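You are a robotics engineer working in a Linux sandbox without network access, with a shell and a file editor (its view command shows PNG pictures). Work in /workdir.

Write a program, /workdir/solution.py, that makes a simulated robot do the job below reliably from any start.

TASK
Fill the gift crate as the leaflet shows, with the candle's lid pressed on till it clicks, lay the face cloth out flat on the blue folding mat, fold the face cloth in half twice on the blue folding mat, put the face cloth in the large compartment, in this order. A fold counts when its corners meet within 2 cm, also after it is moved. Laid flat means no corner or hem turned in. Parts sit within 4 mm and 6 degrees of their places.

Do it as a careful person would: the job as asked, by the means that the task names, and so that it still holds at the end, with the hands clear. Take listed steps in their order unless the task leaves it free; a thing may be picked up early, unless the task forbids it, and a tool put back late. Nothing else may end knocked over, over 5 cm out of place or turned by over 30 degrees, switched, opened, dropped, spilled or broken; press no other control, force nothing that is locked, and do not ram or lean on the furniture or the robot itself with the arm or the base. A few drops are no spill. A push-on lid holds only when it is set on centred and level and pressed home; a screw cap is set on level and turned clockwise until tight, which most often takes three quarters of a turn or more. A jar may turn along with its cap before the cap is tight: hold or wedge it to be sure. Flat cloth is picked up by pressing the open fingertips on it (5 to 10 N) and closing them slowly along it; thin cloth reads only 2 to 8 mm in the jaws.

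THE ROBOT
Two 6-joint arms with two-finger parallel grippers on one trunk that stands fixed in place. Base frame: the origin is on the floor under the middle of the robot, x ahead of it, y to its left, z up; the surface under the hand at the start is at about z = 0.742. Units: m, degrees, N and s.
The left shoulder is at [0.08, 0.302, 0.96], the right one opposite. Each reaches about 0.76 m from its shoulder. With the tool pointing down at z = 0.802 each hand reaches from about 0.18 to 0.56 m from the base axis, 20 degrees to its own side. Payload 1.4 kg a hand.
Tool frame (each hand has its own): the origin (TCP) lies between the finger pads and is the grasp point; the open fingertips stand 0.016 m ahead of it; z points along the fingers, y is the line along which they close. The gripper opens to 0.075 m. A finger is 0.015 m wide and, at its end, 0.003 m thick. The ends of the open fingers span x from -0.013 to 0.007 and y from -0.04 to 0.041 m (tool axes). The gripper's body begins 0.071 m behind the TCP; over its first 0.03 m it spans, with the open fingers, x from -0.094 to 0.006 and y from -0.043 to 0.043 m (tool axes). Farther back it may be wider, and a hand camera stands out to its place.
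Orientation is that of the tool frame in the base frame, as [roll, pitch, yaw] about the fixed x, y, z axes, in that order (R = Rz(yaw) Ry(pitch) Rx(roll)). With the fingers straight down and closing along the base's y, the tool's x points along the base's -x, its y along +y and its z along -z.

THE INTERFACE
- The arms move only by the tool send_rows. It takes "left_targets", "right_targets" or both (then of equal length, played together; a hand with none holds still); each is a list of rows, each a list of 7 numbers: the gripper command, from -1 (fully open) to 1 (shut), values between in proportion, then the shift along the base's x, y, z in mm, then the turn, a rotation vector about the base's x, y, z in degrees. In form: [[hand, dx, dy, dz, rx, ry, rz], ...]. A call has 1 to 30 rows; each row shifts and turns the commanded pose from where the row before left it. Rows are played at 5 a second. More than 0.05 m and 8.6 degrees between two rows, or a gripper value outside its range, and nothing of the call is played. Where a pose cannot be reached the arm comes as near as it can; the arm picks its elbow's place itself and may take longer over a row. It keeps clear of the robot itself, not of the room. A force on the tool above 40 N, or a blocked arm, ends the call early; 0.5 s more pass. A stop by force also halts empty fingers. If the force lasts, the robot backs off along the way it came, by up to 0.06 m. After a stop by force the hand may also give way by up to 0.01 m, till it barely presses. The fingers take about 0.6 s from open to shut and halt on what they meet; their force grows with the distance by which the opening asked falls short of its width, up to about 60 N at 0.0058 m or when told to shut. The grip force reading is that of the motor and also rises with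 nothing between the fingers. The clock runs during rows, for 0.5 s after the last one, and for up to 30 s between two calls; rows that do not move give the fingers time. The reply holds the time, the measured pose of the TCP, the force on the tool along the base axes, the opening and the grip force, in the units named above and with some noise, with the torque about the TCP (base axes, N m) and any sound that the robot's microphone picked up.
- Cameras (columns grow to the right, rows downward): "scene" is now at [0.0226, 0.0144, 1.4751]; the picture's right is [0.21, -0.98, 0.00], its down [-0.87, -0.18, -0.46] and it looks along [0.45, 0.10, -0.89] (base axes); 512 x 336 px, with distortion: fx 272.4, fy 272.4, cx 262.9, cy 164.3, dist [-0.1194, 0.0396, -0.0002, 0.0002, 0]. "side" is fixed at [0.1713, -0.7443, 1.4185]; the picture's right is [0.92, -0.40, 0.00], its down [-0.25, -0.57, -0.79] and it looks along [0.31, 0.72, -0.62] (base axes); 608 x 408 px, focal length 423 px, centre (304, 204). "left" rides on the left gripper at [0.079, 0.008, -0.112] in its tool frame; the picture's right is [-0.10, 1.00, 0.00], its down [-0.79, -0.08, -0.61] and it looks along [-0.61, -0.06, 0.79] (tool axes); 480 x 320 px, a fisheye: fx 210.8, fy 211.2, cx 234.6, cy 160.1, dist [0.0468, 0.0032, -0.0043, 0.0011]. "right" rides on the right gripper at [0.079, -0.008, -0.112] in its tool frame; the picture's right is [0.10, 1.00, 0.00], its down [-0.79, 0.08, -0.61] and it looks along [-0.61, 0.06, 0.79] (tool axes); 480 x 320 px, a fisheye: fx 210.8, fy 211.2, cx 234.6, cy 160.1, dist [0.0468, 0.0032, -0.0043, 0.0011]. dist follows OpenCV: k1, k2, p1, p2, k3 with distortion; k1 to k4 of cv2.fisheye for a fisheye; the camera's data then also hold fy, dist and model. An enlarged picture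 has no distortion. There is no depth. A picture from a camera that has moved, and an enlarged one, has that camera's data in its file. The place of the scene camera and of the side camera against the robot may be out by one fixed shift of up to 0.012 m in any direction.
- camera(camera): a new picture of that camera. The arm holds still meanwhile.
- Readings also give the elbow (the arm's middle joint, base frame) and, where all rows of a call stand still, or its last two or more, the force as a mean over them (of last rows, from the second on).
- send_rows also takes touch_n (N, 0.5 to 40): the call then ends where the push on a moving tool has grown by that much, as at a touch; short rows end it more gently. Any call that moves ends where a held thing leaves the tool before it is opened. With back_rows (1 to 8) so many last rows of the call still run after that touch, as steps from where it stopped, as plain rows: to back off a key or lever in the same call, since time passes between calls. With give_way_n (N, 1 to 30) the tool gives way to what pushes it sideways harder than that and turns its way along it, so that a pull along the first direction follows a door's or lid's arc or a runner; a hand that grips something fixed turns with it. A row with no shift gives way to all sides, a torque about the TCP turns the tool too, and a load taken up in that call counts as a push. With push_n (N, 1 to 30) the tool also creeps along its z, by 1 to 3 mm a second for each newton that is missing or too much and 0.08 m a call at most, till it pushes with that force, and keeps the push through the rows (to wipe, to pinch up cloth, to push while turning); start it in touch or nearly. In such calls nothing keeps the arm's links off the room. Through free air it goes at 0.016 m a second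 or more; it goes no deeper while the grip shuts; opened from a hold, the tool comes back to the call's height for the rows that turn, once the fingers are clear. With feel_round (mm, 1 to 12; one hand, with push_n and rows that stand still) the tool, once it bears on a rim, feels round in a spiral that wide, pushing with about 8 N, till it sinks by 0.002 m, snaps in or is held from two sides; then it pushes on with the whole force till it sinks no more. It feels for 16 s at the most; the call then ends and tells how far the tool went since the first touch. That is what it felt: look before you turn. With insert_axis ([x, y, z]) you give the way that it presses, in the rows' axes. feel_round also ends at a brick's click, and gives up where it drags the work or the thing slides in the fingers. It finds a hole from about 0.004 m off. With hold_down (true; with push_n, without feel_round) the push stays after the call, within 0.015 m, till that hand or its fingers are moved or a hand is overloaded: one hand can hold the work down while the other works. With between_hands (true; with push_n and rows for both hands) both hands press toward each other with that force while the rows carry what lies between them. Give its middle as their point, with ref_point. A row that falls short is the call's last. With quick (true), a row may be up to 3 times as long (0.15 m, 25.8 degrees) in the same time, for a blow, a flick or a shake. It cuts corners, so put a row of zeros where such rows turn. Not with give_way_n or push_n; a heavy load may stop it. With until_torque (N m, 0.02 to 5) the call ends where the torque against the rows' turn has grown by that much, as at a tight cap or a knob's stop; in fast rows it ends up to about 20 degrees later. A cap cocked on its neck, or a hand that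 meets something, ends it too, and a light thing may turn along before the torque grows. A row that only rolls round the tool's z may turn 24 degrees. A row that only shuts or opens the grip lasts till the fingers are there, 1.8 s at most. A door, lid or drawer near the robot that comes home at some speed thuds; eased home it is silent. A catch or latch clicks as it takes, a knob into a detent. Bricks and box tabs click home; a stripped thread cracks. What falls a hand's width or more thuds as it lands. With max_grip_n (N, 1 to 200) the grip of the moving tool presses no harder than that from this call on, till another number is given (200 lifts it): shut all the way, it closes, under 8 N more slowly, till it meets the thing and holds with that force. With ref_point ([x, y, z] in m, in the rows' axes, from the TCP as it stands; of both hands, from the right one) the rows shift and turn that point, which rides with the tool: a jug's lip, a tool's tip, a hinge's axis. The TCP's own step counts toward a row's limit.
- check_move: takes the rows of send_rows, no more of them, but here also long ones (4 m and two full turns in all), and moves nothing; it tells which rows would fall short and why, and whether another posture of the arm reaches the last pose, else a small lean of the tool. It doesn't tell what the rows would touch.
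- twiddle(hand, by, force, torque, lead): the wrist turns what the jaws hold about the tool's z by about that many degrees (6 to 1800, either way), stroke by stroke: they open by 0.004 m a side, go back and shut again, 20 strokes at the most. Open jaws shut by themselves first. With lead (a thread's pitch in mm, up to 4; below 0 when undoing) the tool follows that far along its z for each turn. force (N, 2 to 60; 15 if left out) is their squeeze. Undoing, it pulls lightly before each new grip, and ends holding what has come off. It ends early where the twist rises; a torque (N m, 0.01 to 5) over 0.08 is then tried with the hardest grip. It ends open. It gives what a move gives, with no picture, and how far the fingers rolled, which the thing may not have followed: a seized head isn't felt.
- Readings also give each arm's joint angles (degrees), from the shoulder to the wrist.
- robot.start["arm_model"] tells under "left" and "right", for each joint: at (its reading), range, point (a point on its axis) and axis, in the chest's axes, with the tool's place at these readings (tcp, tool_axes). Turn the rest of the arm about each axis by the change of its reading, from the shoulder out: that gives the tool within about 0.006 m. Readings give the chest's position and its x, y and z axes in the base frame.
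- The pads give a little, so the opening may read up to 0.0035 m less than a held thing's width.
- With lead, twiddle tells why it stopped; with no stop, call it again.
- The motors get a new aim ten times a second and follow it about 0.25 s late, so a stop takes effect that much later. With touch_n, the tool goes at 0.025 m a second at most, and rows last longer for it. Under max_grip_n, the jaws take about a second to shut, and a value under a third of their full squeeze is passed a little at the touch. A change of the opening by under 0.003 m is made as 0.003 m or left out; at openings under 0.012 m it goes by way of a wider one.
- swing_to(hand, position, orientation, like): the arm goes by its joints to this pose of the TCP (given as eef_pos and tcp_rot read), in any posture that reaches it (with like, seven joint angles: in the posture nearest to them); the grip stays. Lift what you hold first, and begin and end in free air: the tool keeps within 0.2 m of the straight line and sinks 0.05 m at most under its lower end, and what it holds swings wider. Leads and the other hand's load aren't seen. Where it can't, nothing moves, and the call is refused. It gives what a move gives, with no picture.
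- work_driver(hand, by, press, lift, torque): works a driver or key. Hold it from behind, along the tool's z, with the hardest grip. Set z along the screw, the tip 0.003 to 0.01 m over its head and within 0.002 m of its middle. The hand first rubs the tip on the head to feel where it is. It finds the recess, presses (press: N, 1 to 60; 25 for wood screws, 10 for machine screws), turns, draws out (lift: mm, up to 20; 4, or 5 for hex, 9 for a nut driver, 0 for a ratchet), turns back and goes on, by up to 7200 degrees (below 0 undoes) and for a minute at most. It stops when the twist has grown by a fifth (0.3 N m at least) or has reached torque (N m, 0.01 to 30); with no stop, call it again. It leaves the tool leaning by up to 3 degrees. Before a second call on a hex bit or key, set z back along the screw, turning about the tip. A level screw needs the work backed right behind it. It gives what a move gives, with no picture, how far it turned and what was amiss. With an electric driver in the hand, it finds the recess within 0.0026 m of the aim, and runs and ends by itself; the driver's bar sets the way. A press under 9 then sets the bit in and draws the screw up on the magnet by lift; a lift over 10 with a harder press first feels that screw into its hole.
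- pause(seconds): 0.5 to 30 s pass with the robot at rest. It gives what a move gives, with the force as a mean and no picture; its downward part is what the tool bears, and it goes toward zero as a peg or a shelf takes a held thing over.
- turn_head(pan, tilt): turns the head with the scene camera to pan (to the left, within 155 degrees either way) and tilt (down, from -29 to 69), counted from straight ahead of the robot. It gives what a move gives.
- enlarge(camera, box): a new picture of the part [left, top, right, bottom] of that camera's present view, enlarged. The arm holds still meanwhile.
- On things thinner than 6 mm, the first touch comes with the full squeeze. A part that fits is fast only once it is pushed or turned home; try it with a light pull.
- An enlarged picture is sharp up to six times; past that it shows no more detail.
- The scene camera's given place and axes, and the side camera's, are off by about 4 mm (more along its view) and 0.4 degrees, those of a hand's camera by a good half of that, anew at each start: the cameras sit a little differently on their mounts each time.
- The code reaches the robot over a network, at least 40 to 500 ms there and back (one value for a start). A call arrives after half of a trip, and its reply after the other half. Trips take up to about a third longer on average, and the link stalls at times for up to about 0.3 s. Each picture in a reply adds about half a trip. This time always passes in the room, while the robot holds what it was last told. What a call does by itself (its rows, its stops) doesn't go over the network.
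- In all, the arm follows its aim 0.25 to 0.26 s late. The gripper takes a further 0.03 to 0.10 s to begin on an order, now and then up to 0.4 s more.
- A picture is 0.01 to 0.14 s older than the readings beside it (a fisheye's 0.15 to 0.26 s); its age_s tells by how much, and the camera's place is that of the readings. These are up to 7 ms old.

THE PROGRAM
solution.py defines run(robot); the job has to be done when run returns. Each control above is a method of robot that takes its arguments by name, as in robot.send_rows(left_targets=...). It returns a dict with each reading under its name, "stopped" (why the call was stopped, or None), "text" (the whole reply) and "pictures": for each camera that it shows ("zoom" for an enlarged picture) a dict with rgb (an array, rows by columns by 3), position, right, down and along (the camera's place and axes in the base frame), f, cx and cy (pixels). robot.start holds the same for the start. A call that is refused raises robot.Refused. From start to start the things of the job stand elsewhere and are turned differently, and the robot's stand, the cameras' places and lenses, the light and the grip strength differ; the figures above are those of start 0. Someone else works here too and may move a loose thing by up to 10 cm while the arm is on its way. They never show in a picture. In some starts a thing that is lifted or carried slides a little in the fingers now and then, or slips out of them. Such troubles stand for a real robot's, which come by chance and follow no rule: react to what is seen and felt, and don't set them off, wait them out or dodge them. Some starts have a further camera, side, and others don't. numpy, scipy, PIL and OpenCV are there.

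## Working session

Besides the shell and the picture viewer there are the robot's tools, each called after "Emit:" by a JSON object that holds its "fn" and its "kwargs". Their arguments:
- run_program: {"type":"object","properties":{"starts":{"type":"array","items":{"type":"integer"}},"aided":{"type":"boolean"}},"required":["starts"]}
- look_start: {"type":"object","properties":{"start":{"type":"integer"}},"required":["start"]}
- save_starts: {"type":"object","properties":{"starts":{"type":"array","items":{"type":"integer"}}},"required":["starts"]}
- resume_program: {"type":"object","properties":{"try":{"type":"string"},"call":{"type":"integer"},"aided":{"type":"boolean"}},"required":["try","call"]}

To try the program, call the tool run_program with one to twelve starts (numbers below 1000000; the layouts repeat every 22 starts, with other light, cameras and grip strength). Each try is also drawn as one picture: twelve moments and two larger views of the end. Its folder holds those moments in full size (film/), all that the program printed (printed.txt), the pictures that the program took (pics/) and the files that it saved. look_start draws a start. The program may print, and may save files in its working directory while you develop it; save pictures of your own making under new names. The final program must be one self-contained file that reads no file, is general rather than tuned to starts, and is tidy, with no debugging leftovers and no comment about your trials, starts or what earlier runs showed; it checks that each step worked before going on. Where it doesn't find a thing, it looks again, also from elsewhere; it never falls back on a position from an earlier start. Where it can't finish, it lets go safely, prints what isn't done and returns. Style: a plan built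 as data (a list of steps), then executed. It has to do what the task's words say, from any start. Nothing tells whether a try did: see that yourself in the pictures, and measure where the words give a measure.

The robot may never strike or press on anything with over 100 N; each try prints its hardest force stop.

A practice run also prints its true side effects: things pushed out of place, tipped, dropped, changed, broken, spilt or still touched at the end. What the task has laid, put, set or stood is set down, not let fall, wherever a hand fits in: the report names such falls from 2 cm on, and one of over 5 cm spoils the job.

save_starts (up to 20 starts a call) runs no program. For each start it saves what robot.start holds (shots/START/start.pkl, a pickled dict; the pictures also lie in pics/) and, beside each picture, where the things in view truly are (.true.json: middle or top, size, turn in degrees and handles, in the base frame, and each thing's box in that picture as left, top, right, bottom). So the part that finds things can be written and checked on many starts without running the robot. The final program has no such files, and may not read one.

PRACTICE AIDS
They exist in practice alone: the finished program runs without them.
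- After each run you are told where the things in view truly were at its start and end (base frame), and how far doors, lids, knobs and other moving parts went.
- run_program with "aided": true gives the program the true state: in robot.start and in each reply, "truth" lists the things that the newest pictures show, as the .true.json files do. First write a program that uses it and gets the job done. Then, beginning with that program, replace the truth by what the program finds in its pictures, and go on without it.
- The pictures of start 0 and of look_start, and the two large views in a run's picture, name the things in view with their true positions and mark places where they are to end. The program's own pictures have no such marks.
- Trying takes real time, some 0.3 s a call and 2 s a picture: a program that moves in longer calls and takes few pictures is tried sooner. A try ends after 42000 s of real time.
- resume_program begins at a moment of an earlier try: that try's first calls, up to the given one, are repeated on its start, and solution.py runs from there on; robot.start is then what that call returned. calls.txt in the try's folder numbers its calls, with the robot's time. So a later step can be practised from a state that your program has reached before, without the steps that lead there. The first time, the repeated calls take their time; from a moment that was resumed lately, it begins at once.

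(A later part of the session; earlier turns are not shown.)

View /workdir/runs/038_start486/film.png

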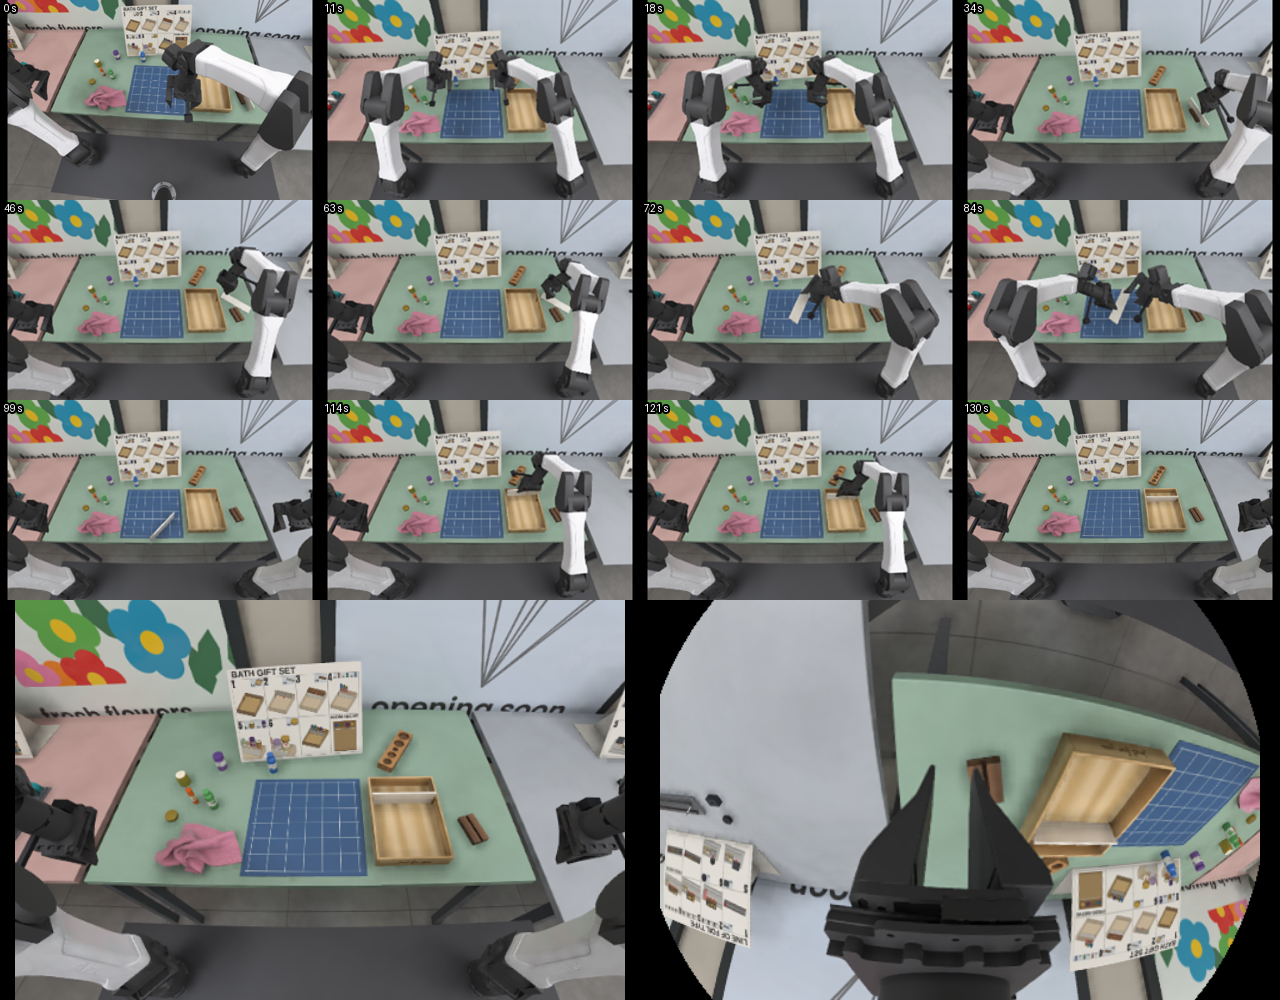

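```bash
cd /workdir && wc src/*.py && cat dev/x.py && cat dev/x_whole.py && cat dev/drops.py
```

```text
   211    881   7479 src/a_geom.py
   242   1245  10634 src/b_view.py
   353   2396  18762 src/c_parts.py
   248   1286  11874 src/d_rig.py
   352   2744  19719 src/e_plan.py
   175   1017   9055 src/f_bench.py
   393   2453  21705 src/g_crate.py
   134    977   7989 src/h_outline.py
   505   3264  26419 src/i_cloth.py
    51    257   2140 src/j_main.py
  2664  16520 135776 total
from drops import *
@trial
def run(rec):
    b,k=start(rec,300,7); arm_drops(rec,b,{'divider':1},.5)
    rec.wrap(S.Packer,'advance',pre=lambda k,p:(lies(rec,p.name),save_state(rec,b)))
    k.pack('divider')
from clothlog import *
def whole(rec,seconds=900,troubles=9,keep=None,extra=None):
    b=begin(rec,seconds,troubles); say=log_cloth(rec,b,False); B=S.Bench; w=rec.wrap
    if extra: extra(rec,b,say)
    for n in('spread','fold','stow'): w(S.Folder,n,pre=lambda f,*a,n=n:(rec.log(n.upper(),*a),save_state(rec,b)))
    for n in('by_two_corners','by_top_corners','by_one_corner','by_diagonal','by_tip'): w(S.Folder,n,pre=lambda f,*a,n=n:rec.log(' ',n,*[getattr(k,'__name__',k) for k in a],'len %.0f'%(1000*f.outline.longest_way()[1])))
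    w(S.Outline,'fold_error',post=lambda r,*a:rec.log('  fold_error %.1f'%(1000*r)))
    w(S.Packer,'pack',pre=lambda k,n:save_state(rec,b))
    def once(r): S.Bench=B; return b
    if keep:
        mp=S.make_plan; S.make_plan=lambda *a:[mp(*a)[i] for i in keep]
    S.Bench=once; S.run(rec)
CLOTH=(0,1,11,12,13,14)
def extra(rec,b,say):
    force={'f2':START%3!=0,'st':True}; fe=S.Outline.fold_error; F=S.Folder; fo,st=F.fold,F.stow; now=['']
    def err(o,L):
        e=fe(o,L)
        if L==4 and force.get(now[0]): force[now[0]]=False; rec.log('  FORCED'); return .05
        return e
    S.Outline.fold_error=err
    F.fold=lambda f,L:(now.__setitem__(0,'f%d'%L),fo(f,L)); F.stow=lambda f:(now.__setitem__(0,'st'),st(f))
@trial
def run(rec):
    whole(rec,1100,10)
"""practice drops: opens the jaws at a random row of a carry"""
from clothlog import *
FINAL=[]
def arm_drops(rec,b,drops,p=.6,seed=0):
    rng=np.random.default_rng(START+seed); orig=S.Rig.call; seen={}
    def call(rig,control,**k):
        for h,a in rig.arms.items():
            rows=k.get(h+'_targets') if control=='send_rows' else None
            if rows and a.load and drops.get(a.load.name,0)>0 and len(rows)>=7 and np.abs(np.array(rows)[:,1:3].sum(0)).max()>50:
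                n=a.load.name
                if FINAL[0]() or rng.random()<p:
                    drops[n]-=1; i=rng.integers(2,max(3,min(len(rows)-3,16))); g=max(-1,1-2*(a.opening+.007)/.075)
                    k={key:[list(r) for r in v[:i+3]] if key.endswith('targets') else v for key,v in k.items()}
                    for r in k[h+'_targets'][i:]: r[0]=g
                    orig(rig,control,**k); reply=orig(rig,'send_rows',**{h+'_targets':[[1,0,0,0,0,0,0]]*3})
                    rec.log('DROP',n,h,'row',i,'of',len(rows),'at',a.pose.p.round(3)); return {**reply,'stopped':'the held thing left the tool'}
        return orig(rig,control,**k)
    S.Rig.call=call
def start(rec,seconds=900,troubles=20):
    b=begin(rec,seconds,troubles); k=S.Packer(b); FINAL[:]=[lambda:k.carry is not None and k.carry.final]
    if rec.start['clock']<1: b.calibrate(); b.survey()
    return b,k
def lies(rec,n):
    t=rec.truth[NAMES[n]]; c=rec.truth['gift crate']['centre']
    rec.log('LIES',n,'rel crate',((np.array(t['centre'])-(c[0],c[1],.74))*1000).round(),'yaw',t['yaw'],'tilt',t['tilt'],t['foot_top_z'])
```

```bash
cd /workdir && cat src/c_parts.py
```

```text
# ---------------------------------------------------------------- the parts

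@dataclass
class Solid:
    """A box or an upright cylinder in its part's frame."""
    centre: np.ndarray
    half: np.ndarray
    round: bool

    def distance(self, points):
        off = np.abs(points - self.centre)
        off = np.stack([norm(off[..., :2]), off[..., 2]], -1) - self.half[1:] if self.round else off - self.half
        return norm(np.maximum(off, 0)) + np.minimum(off.max(-1), 0)

    def blocks(self, points, ends):
        """Whether the lines from the points to their ends pass through it."""
        start, step, half = points - self.centre, ends - points + 1e-12, self.half - 0.0004
        enter, leave = np.sort([(-half - start) / step, (half - start) / step], 0)
        if self.round:
            speed = norm(step[:, :2])
            nearest = -dot(start[:, :2], step[:, :2]) / speed ** 2
            miss = norm(start[:, :2] + nearest[:, None] * step[:, :2])
            within = np.sqrt(np.maximum(half[0] ** 2 - miss ** 2, 0)) / speed
            enter[:, 0], leave[:, 0] = nearest - within, nearest + within
        return np.maximum(enter.max(1), 0) < np.minimum(leave.min(1), 1)

    def rim(self, end, spacing, ease=0.0):
        """Points round its top (end = 1) or bottom (end = -1), each with the edge's direction."""
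        if self.round:
            angle = np.linspace(0, 2 * np.pi, int(2 * np.pi * self.half[0] / spacing) + 4, endpoint=False)
            out = np.c_[np.cos(angle), np.sin(angle), 0 * angle]
            return np.c_[self.centre + (out + end * UP) * (self.half - ease), np.cross(UP, out)]
        return np.concatenate([self.line((sign * out + end * UP) * self.half, along, spacing)
                               for out, along in ((EX, EY), (EY, EX)) for sign in (-1, 1)])

    def line(self, middle, along, spacing):
        count = int(2 * (self.half @ along) / spacing) + 6
        shares = (np.arange(count)[:, None] + 0.5) * 2 / count - 1
        return np.c_[self.centre + middle + shares * along * self.half, np.tile(along, (count, 1))]

    def sides(self, eye, spacing):
        """Points on its upright edges, or on the outline of its round wall as the eye sees it."""
        if self.round:
            toward = at_height(eye - self.centre, 0)
            angle = np.degrees(np.arccos(min(self.half[0] / norm(toward), 1)))
            middles = [direction(bearing(toward) + sign * angle) for sign in (-1, 1)]
        else:
            middles = [a * EX + b * EY for a in (-1, 1) for b in (-1, 1)]
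        return np.concatenate([self.line(middle * self.half, UP, spacing) for middle in middles])


def box(x, y, z, is_round=False):
    """A solid from its spans in millimetres; a single number is a half width."""
    low, high = np.transpose([span if np.ndim(span) else (-span, span) for span in (x, y, z)]) / 1000
    return Solid((low + high) / 2, np.abs(high - low) / 2, is_round)


def cylinder(radius, z, x=0.0):
    return box((x - radius, x + radius), radius, z, True)


def rings(radius, *heights):
    """Solids whose top edges are the borders of a label or a cap."""
    return [cylinder(radius, (0, z)) for z in heights]


@dataclass(eq=False)
class Part:
    """A rigid thing. Its frame stands at the middle of its foot.

    `drawn` are the solids whose edges show in pictures, `rims` those of which only the top edge shows.
    """
    name: str
    colour: str
    solids: list
    drawn: list = None
    rims: list = ()
    holes: list = ()
    pose: Pose = None
    seated_in: "Part" = None

    def __post_init__(self):
        self.drawn = self.drawn or self.solids
        self.round = self.solids[0].round
        self.half = np.max([solid.centre + solid.half for solid in self.solids], 0) * (1, 1, 0.5)
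        self.height = 2 * self.half[2]
        self.middle = UP * self.half[2]
        self.hull = np.concatenate([solid.rim(end, 0.008) for solid in self.drawn for end in (-1, 1)])[:, :3]

    @property
    def fallen(self):
        return self.pose.lean > 45

    def distance(self, points):
        local = self.pose.local(points)
        return np.max([np.min([solid.distance(local) for solid in self.solids], 0)]
                      + [-hole.distance(local) for hole in self.holes], 0)

    def resting(self, spot, turn):
        """Its pose when it rests on the spot, turned so."""
        return Pose(spot - at_height(turn @ self.middle, (self.hull @ turn[2]).min()), turn)

    def shows_yaw(self, pose):
        return not self.round or abs(pose.R[2, 2]) < 0.9

    def blocks(self, pose, points, ends):
        points, ends = pose.local(points), pose.local(ends)
        return np.any([solid.blocks(points, ends) for solid in self.solids], 0)

    def edges(self, pose, eye, others=(), shift=0.0):
        """Points on the edges that the eye sees, and their directions. The other things are taken to be off by the shift."""
        spacing = norm(self.half) / 30
        ease = 0.0003 * self.round
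        outline = np.concatenate([solid.rim(end, spacing, ease) for solid in self.drawn for end in (-1, 1)]
                                 + [solid.sides(pose.local(eye), spacing) for solid in self.drawn])
        if self.round:
            points = pose(outline[:, :3])
            outline = outline[~self.blocks(pose, points, 2 * points - eye)]
        edges = np.concatenate([outline] + [solid.rim(1, spacing) for solid in self.rims])
        points = pose(edges[:, :3])
        hidden = self.blocks(pose, points, eye)
        for other in others:
            hidden |= other.blocks(other.pose.shifted(shift), points, eye)
        return points[~hidden], edges[~hidden, 3:] @ pose.R.T


HOLDER_FLOOR = 0.005
CRATE_FLOOR = 0.006
COMPARTMENT = np.array([-0.034, 0, 0])

# for each item: its hole's place along the insert, and the hole's radius, in millimetres
HOLES = {"shower gel": (-74.2, 14.8), "lotion": (-38.6, 14.8), "lip balm": (-8.0, 9.8),
         "bath salts": (25.6, 17.8), "candle": (69.2, 19.8)}


def make_parts():
    bottle = [cylinder(14, (0, 60)), cylinder(9.3, (68, 82))]
    shoulder = [cylinder(13.9, (50, 64)), cylinder(11.5, (60, 69))]
    candle = [cylinder(19, (0, 36))]
    walls = [solid for s in (-1, 1) for solid in (
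        box((s * 131, s * 137), 102, (0, 46)), box(137, (s * 96, s * 102), (0, 46)),
        box((58.5, 62.5), (s * 91, s * 97), (0, 46)), box((69.5, 73.5), (s * 91, s * 97), (0, 46)))]
    return {part.name: part for part in (
        Part("crate", "wood", walls + [box(137, 102, (0, 6))], [box(137, 102, (0, 46))], [box(131, 96, (6, 46))]),
        Part("divider", "white", [box(95, 3, (0, 52))]),
        Part("insert", "cork", [box(94.5, 26, (0, 26))],
             rims=[cylinder(radius, (12, 26), x) for x, radius in HOLES.values()],
             holes=[cylinder(radius, (12, 60), x) for x, radius in HOLES.values()]),
        Part("shower gel", "blue", bottle + shoulder, bottle, rings(14, 21.5, 45.7)),
        Part("lotion", "green", bottle + shoulder, bottle, rings(14, 21.5, 45.7)),
        Part("lip balm", "orange", [cylinder(9, (0, 68))], rims=rings(9, 19.3, 41.5, 49.5)),
        Part("bath salts", "purple", [cylinder(17, (0, 62))], rims=rings(17, 20.1, 42, 49.8)),
        Part("candle", "gold", candle + [cylinder(17.6, (30, 44))], candle, [cylinder(16.4, (40, 44))]),
        Part("lid", "gold", [cylinder(19.6, (0, 12.7))]))}


# ---------------------------------------------------------------- finding parts in pictures

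@dataclass
class Sighting:
    """A fitted pose, the share of the part's visible edge points that bear it out, and how many there are."""
    pose: Pose
    quality: float
    points: int


def best_of(sightings):
    """The sighting that has the most evidence for it."""
    return max(filter(None, sightings), key=lambda sighting: (sighting.quality - 0.45) * sighting.points, default=None)


def doubt(across, height, lean, yaw):
    """Covariance of a shift in millimetres and a turn in degrees about a part's middle, in the room's axes."""
    return np.diag(np.r_[np.array([across, across, height]) / 1000, np.radians([lean, lean, yaw])] ** 2 + 1e-12)


def displaced(part, pose, twist):
    middle, turn = pose(part.middle), rotation(twist[3:])
    return Pose(turn @ (pose.p - middle) + middle + twist[:3], turn @ pose.R)


def edge_profiles(view, part, guess, twist, others, spread):
    """Searches across each visible edge of the part.

    Gives how a twist moves the edges, in pixels, and for every offset searched the way to the nearest edge seen.
    """
    pose = displaced(part, guess, twist)
    points, along = part.edges(pose, view.pose.p, others, twist[:3] * bool(part.seated_in))
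    pixels = view.project(points)
    keep = view.contains(pixels, 4) & ~view.lookup(view.fingers, pixels)
    points, along, pixels = points[keep], along[keep], pixels[keep]
    if len(points) < 20:
        return None, None
    tangent = unit(view.project(points + 1e-4 * along) - pixels)
    normal = tangent[:, ::-1] * (1, -1)
    per_shift = np.stack([dot(view.project(points + 1e-5 * e) - pixels, normal) / 1e-5 for e in np.eye(3)], 1)
    slope = np.c_[per_shift, np.cross(points - pose(part.middle), per_shift)]
    reach = int(min(3 * norm(slope @ spread).max(), 90)) + 5
    offsets = np.arange(-reach - 1, reach + 2)
    grid = (pixels[:, None] + offsets[:, None] * normal[:, None]).astype(np.float32)
    right, down = (cv2.remap(image, grid[..., 0], grid[..., 1], cv2.INTER_LINEAR) for image in view.gradients)
    strength, sideways = (norm(right * d[:, :1, None] + down * d[:, 1:, None]) for d in (normal, tangent))
    before, here, after = strength[:, :-2], strength[:, 1:-1], strength[:, 2:]
    peak = ((here > before) & (here >= after) & (here > view.grain) & (here > 2 * sideways[:, 1:-1])
            & (here > 0.45 * ndimage.maximum_filter1d(here, 9)))
    places = offsets[1:-1] + (after - before) / (2 * np.maximum(2 * here - before - after, 1e-9))
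    below = np.maximum.accumulate(np.where(peak, places, -1e3), 1) - offsets[1:-1]
    above = np.minimum.accumulate(np.where(peak, places, 1e3)[:, ::-1], 1)[:, ::-1] - offsets[1:-1]
    return slope, np.where(np.abs(below) < np.abs(above), below, above)


def best_twist(slope, gaps, spread):
    """Random search, coarse to fine, for the twist that brings most edges onto edges in the picture."""
    random = np.random.default_rng(0)
    rows = thin_out(np.arange(len(gaps)), 140)
    moves, reach, misses = (slope @ spread)[rows], gaps.shape[1] // 2, np.abs(gaps)
    best = np.zeros((1, 6))
    for size in (1.2, 0.5, 0.25, 0.12, 0.06):
        tries = np.r_[best, best[random.integers(len(best), size=900)] + size * random.normal(size=(900, 6))]
        at = np.clip(np.rint(tries @ moves.T).astype(int) + reach, 0, 2 * reach)
        tolerance = max(1.5, size * reach / 7)
        cost = np.minimum(misses[rows, at] / tolerance, 1).mean(1) + 0.004 * dot(tries, tries)
        best = tries[np.argsort(cost)[:15]]
    return spread @ best[0]


def track(view, part, guess, uncertainty, others=()):
    """Fits the part's edges to the picture, starting from a guess with that covariance."""
    spread, twist = np.linalg.cholesky(uncertainty), np.zeros(6)
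    others = [other for other in others if other is not part and other.pose is not None]
    for share, tolerance in ((1, 0), (0.3, 0), (0, 3.0), (0, 2.0), (0, 1.5), (0, 1.5)):
        slope, gaps = edge_profiles(view, part, guess, twist, others, spread * share)
        if slope is None:
            return Sighting(guess, 0.0, len(part.hull))
        if share:
            twist = twist + best_twist(slope, gaps, spread * share)
            continue
        gap = gaps[:, gaps.shape[1] // 2]
        blur = np.maximum(1, 0.00025 * norm(slope[:, :3]))
        weighted = slope.T * np.maximum(1 - (gap / (1.5 * tolerance * blur)) ** 2, 0) ** 2 / (1.5 * blur) ** 2
        prior = np.linalg.inv(uncertainty)
        twist = twist + np.linalg.solve(weighted @ slope + prior, weighted @ gap - prior @ twist)
    return Sighting(displaced(part, guess, twist), (np.abs(gap) < 1.3 * blur).sum() / (len(gap) + 10), len(gap))


# colours that may be mistaken for one another
LOOKALIKES = {"cork": ("wood",), "orange": ("wood", "cork"), "gold": ("wood", "cork", "gold"), "white": ("wood", "white")}


def convex_mask(view, pixels):
    mask = np.zeros(view.rgb.shape[:2], np.uint8)
    return (cv2.fillConvexPoly(mask, cv2.convexHull(np.rint(pixels).astype(np.int32)), 1) if len(pixels) else mask) > 0


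def resting_poses(part, fallen):
    """The ways in which the part may stand or lie on the table, with its middle over the origin."""
    if fallen:
        return [part.resting(UP * TABLE_Z, about(UP, yaw) @ about(EX, 90)) for yaw in range(0, 360, 12 if part.round else 8)]
    yaws = {"crate": range(-30, 31, 5), "divider": range(-90, 90, 6), "insert": range(-90, 90, 9)}
    return [level(UP * (TABLE_Z + HOLDER_FLOOR * (part.name == "divider")), yaw) for yaw in yaws.get(part.name, [0])]


def half_turns(part, pose, upright):
    """The pose, and the other poses that give the part about the same outline."""
    axes = {"crate": [], "divider": [], "lid": [], "insert": [UP, EX, EY]}.get(part.name, [EY])
    poses = [pose] + [displaced(part, pose, np.r_[0, 0, 0, np.pi * pose.R @ axis]) for axis in axes]
    return [pose for pose in poses if pose.lean < 45 or not upright]


def matches(view, part, others, fallen):
    """Poses on the table at which the part's outline fits a patch of its colour, each with a score."""
    mask, bright = view.mask(part.colour) & ~view.mask("table"), view.hsv[..., 2]
    for other in others:
        if other is not part and other.pose is not None and other.colour in LOOKALIKES.get(part.colour, ()):
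            mask &= ~convex_mask(view, view.project(other.pose(other.hull)))
    table = convex_mask(view, pixels_of(shrink(view.mask("table") & (bright > np.percentile(bright, 90) / 2), 7)))
    count, labels, stats, centres = cv2.connectedComponentsWithStats(grow(mask, 5).astype(np.uint8))
    for blob in 1 + np.argsort(-stats[1:, 4])[:12]:
        for rest in resting_poses(part, fallen):
            middle = rest(part.middle)
            spot = view.on_plane(centres[blob], middle[2])
            outline = view.project(rest(part.hull) + spot - middle) - centres[blob]
            outline = cv2.convexHull(np.rint(outline).astype(np.int32))
            area, size = cv2.contourArea(outline), np.abs(outline).max() + 6
            if norm(spot[:2]) > 1.05 or area < 12 or stats[blob, 4] < 0.15 * area:
                break
            inside = cv2.fillConvexPoly(np.zeros((2 * size + 1,) * 2, np.uint8), outline + size, 1) > 0
            ring = grow(inside, 11) & ~inside
            kernel = (inside / inside.sum() - ring / ring.sum()).astype(np.float32)
            left, top, width, height = stats[blob, :4]
            window = np.pad(mask, size)[top:top + height + 2 * size, left:left + width + 2 * size]
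            _, score, _, at = cv2.minMaxLoc(cv2.matchTemplate(window.astype(np.float32), kernel, cv2.TM_CCORR))
            spot = view.on_plane(np.add(at, (left, top)), middle[2])
            if score > 0.2 and view.lookup(table, view.project(at_height(spot, TABLE_Z))):
                yield score, rest.shifted(spot - middle)


def rough_poses(views, part, others, fallen):
    """The three best matches that differ from one another."""
    poses = []
    for _, pose in sorted((match for view in views for match in matches(view, part, others, fallen)), key=lambda match: -match[0]):
        if all(norm(pose(part.middle) - other(part.middle)) > 0.02 or abs(wrap(pose.angle_to(other), 180)) > 20 for other in poses):
            poses.append(pose)
    return poses[:3]


def grounded(view, part, pose, others):
    """The pose moved along the line of sight till the part rests on the table or on other things."""
    core = pose(part.middle + 0.96 * (np.r_[part.hull, (part.hull + np.roll(part.hull, 1, 0)) / 2] - part.middle))
    ray = pose(part.middle) - view.pose.p
    shifts = (TABLE_Z + np.arange(0, 0.06, 0.001) - pose(part.hull)[:, 2].min())[:, None] * ray / ray[2]
    return pose.shifted(shifts[np.argmax(gaps_to(others, core + shifts[:, None], 0).min(1) > -0.001)])


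def fit_patch(view, part, guess, others):
    """Fits a plain part, which may have fallen on other things at any slant, to its patch of colour and to its edges."""
    near = grow(convex_mask(view, view.project(guess(part.hull))), 61)
    pixels = pixels_of(grow(largest_blob(shrink(view.mask(part.colour) & ~view.mask("table"), 3) & near), 5))
    ways = np.array([direction(angle)[:2] for angle in range(0, 360, 10)]).T
    patch, bounds = convex_mask(view, pixels), (pixels @ ways).max(0, initial=-1e3)

    def outlined(pose, leeway):
        def misfit(twist):
            return (view.project(displaced(part, pose, twist)(part.hull)) @ ways).max(0) - bounds
        return displaced(part, pose, solve(misfit, np.sqrt(np.diag(leeway)), spread=4.0))

    def tracked(pose, leeway, credit):
        sighting = track(view, part, pose, leeway, others)
        shape = convex_mask(view, view.project(part.edges(sighting.pose, view.pose.p, others)[0]))
        overlap = (shape & patch).sum() / ((shape | patch).sum() + 1)
        return Sighting(sighting.pose, credit + 0.3 * sighting.quality - 2 * (1 - overlap), len(part.hull))

    flat = guess.raised(CRATE_FLOOR * any(other.distance(guess(part.middle)) < 0 for other in others))
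    sightings = [tracked(pose, doubt(6, 1, 0, 5), 0.7) for pose in (flat, outlined(flat, doubt(10, 0, 0, 10)))]
    for way in map(direction, range(0, 360, 60)):
        pose = displaced(part, guess, np.r_[0, 0, 0, np.radians(25) * way])
        for leeway in (doubt(10, 5, 10, 10), doubt(3, 0.5, 5, 5)):
            pose = grounded(view, part, outlined(pose, leeway), others)
        sightings.append(tracked(pose, doubt(2, 1, 3, 2), 0.63))
    return best_of(sightings)


def spot(view, part, others, upright):
    """The best sighting of the part anywhere in the picture, upright or any way up; or None."""
    poses = rough_poses([view], part, others, False) + ([] if upright else rough_poses([view], part, others, True))
    sightings = [track(view, part, pose, doubt(6, 1, 0, 5 * part.shows_yaw(pose)), others)
                 for rough in poses for pose in half_turns(part, rough, upright)]
    sightings = [sighting for sighting in sightings if view.contains(view.project(sighting.pose(part.hull))).mean() > 0.85]
    for twin in (other for other in others if other.colour == part.colour and other is not part):
        sightings = [sighting for sighting in sightings if np.median(twin.distance(sighting.pose(part.hull))) > 0.015]
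    return best_of(sightings)
```

```bash
cd /workdir && cat src/f_bench.py
```

```text
# ---------------------------------------------------------------- the workplace

PARKED = {hand: Pose((0.26, 0.50 * SIDE[hand], 0.95), attitude(0, 10)) for hand in HANDS}
HEAD_TILT = 54
SURE, LIKELY = 0.68, 0.5

# hand poses for calibration: offset from the mat's middle (y toward the hand's side), inward heading, tilt
CALIBRATION = (((-0.02, 0.16, 0.14), 40, 10), ((0.06, 0.16, 0.12), 0, 25), ((0.11, 0.16, 0.12), 35, 35),
               ((0.0, 0.15, 0.12), 95, 15), ((-0.07, 0.15, 0.12), 40, 25))


class Bench:
    """Knows what stands where on the table, and takes the hands about among it."""

    def __init__(self, robot):
        self.rig = Rig(robot)
        self.arms = self.rig.arms
        self.parts = make_parts()
        self.fixtures = {"trunk": Part("trunk", "", [box((0, 160), 420, (700, 970))], pose=Pose()),
                         "holder": Part("holder", "", [box(45, 25, (0, 17))], holes=[box(50, 7, (5, 30))]),
                         "leaflet": Part("leaflet", "white", [box(3, 210, (0, 300))]),
                         "heap": Part("heap", "cloth", [cylinder(90, (0, 35)), cylinder(60, (0, 55))])}
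        self.mat = None

    def things(self, *but):
        return [thing for thing in (*self.parts.values(), *self.fixtures.values())
                if thing.pose is not None and thing not in but]

    def find_mat(self):
        """Finds the mat and fixes the head camera's seat by its grid. Returns points of bare table."""
        rig = self.rig
        rig.move(PARKED)
        table = CHART[100:350:10, 80:620:10].reshape(-1, 3) + TABLE_Z * UP
        for pan in (0, 15, -15):
            whole = rig.turn_head(pan, HEAD_TILT)
            rig.balance("scene", whole, table)
            rough = rough_mat(whole)
            if rough is None:
                continue
            view = rig.look("scene", rough([(x, y, 0) for x in (-0.18, 0.18) for y in (-0.19, 0.19)]))
            camera = locate_camera(view, rough, 0.015, 1.5)
            if camera is not None:
                seen = view.reported @ camera.inv() @ rough
                self.mat = level(view.on_plane(view.project(seen.p), MAT_Z), seen.yaw)
                rig.head_seat = view.reported.inv() @ self.mat @ rough.inv() @ camera
                self.note_fixtures(rig.place_camera("scene", whole))
                return table[whole.lookup(shrink(whole.mask("table"), 5), whole.project(table))]
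        raise Failed("the folding mat is not to be seen")

    def note_fixtures(self, view):
        foot = leaflet_foot(view, self.mat)
        self.fixtures["leaflet"].pose = foot and foot @ Pose(R=about(EY, 15))
        cloth = CHART[largest_blob(shrink(chart_of(view, view.mask("cloth"), TABLE_Z + 0.02), 5))]
        self.fixtures["heap"].pose = level(at_height(cloth.mean(0), TABLE_Z)) if len(cloth) else None

    def calibrate(self):
        """Ties the head camera and both arms to the mat's grid."""
        table = self.find_mat()
        for index, (offset, heading, tilt) in enumerate(CALIBRATION * 2):
            poses = {}
            for hand, arm in self.arms.items():
                pose = Pose(self.mat(np.multiply(offset, (1, SIDE[hand], 1 + index // 5 * 0.3))),
                            attitude(-heading * SIDE[hand], tilt))
                nearer = stack([pose.shifted(-0.01 * step * EX) for step in range(20)])
                poses[hand] = nearer[np.argmax(arm.margin(nearer) > 5)]
            self.rig.move(poses, ease=4)
            for hand, arm in self.arms.items():
                view = self.rig.look(hand)
                if index == 0:
                    self.rig.balance(hand, view, table)
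                camera = locate_camera(view, self.mat)
                if camera is not None:
                    arm.learn(camera)
            if index >= 4 and all(len(arm.sightings) >= 4 for arm in self.arms.values()):
                return
        raise Failed("the hand cameras can't make out the mat's grid")

    def travel(self, targets, widths=None, ease=0):
        """Takes the hands over everything to their targets; a hand with no target is parked."""
        paths = {}
        for hand, arm in self.arms.items():
            target = targets.get(hand, PARKED[hand])
            if hand in targets or norm(target.p - arm.aim.p) > 0.01:
                paths[hand] = plan_way(arm, target, self.things(arm.load))
        stopped = paths and self.rig.move(paths, ease=ease, widths=widths)
        if stopped:
            raise Failed(f"a hand was stopped on its way: {stopped}")

    def hover(self, arm, pose, width=None):
        """Takes the hand to the pose and lets it come to rest there."""
        self.travel({arm.hand: pose}, {arm.hand: arm.width if width is None else width}, ease=4)
        self.rig.come_to_rest(arm)

    def settle(self, part, pose):
        """Notes the part's pose; what is seated in it goes along."""
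        for other in self.parts.values():
            if other.seated_in is part:
                self.settle(other, pose @ part.pose.inv() @ other.pose)
        part.pose = pose

    def close_look(self, part, poses, leeway=None):
        """The best sighting of the part near one of the poses in an enlarged picture from the head."""
        view = self.rig.look("scene", poses[0](part.hull), 0.035)
        leeway = doubt(5, 1, 0, 4 * part.shows_yaw(poses[0])) if leeway is None else leeway
        return best_of(track(view, part, pose, leeway, self.things()) for pose in poses)

    def accept(self, part, sighting, least=LIKELY):
        """Notes where the part is if the sighting is good enough; returns whether it is."""
        good = sighting is not None and sighting.quality > least
        if good:
            self.settle(part, sighting.pose)
        return good

    def tiles(self, x=0.12):
        return [self.rig.look("scene", self.mat([(x, y + 0.2, 0), (x, y - 0.2, 0), (x + 0.24, y, 0.03), (x - 0.27, y, 0)]))
                for y in (0.38, 0, -0.38)]

    def outlooks(self):
        """Sets of pictures of the table: from the head, from the head turned to each side, and from the hands."""
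        self.travel({})
        yield self.tiles() + self.tiles(-0.08)
        yield [self.rig.look("scene")]
        for hand, side in SIDE.items():
            self.travel({hand: Pose((0.36, 0.05 * side, 0.95), attitude(0, 20))})
            self.rig.turn_head(35 * side, HEAD_TILT)
            views = [self.rig.look("scene", (x, 0.58 * side, TABLE_Z), 0.16) for x in (0.35, 0.65)]
            self.rig.turn_head(0, HEAD_TILT)
            yield views
        for heading in (-25, 25):
            self.travel({hand: Pose((0.5, 0.3 * side, 0.93), attitude(heading * side, 10)) for hand, side in SIDE.items()})
            views = [self.rig.look(hand) for hand in HANDS]
            self.travel({})
            yield views

    def search(self, part, views):
        """Close sightings of whatever may be the part in these pictures."""
        others = self.things(part)
        if part.name == "divider" and self.fixtures["holder"].pose:
            blinds = self.things(part, self.parts["crate"])
            rough = [pose for fallen in (False, True) for pose in rough_poses(views, part, blinds, fallen)[:1]]
            return [fit_patch(self.rig.look("scene", pose(part.hull), 0.06), part, pose, others) for pose in rough]
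        rough = filter(None, (spot(view, part, others, upright=part.name == "crate") for view in views))
        return [self.close_look(part, half_turns(part, sighting.pose, False)) for sighting in rough if sighting.quality > 0.4]

    def find(self, part, *guesses, mistrust=0.0):
        """Looks for the part where it was, then at the guesses and all over the table, any way up. Mistrust makes it look longer."""
        self.travel({})
        best = part.pose and self.close_look(part, [part.pose])
        if self.accept(part, best, SURE + mistrust):
            return
        best = best_of([best] + [self.close_look(part, [pose]) for pose in guesses])
        for views in self.outlooks():
            best = best_of([best] + self.search(part, views))
            if self.accept(part, best, 0.6 + mistrust):
                return
        if not self.accept(part, best):
            raise Failed(f"the {part.name} is not to be seen")

    def survey(self):
        """Brings the poses of the crate and the loose parts up to date, as far as they show from the head."""
        self.travel({})
        views = self.tiles()
        loose = [part for part in self.parts.values() if not part.seated_in]
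        # a part that stands behind another shows more surely once the other is known
        for _ in range(2):
            loose = [part for part in loose
                     if not self.accept(part, best_of(spot(view, part, self.things(), upright=True) for view in views), SURE)]
        for part in loose:
            if part.pose is None:
                self.find(part)
        divider = self.parts["divider"]
        if not divider.seated_in:
            self.fixtures["holder"].pose = divider.pose.at_height(TABLE_Z)
```

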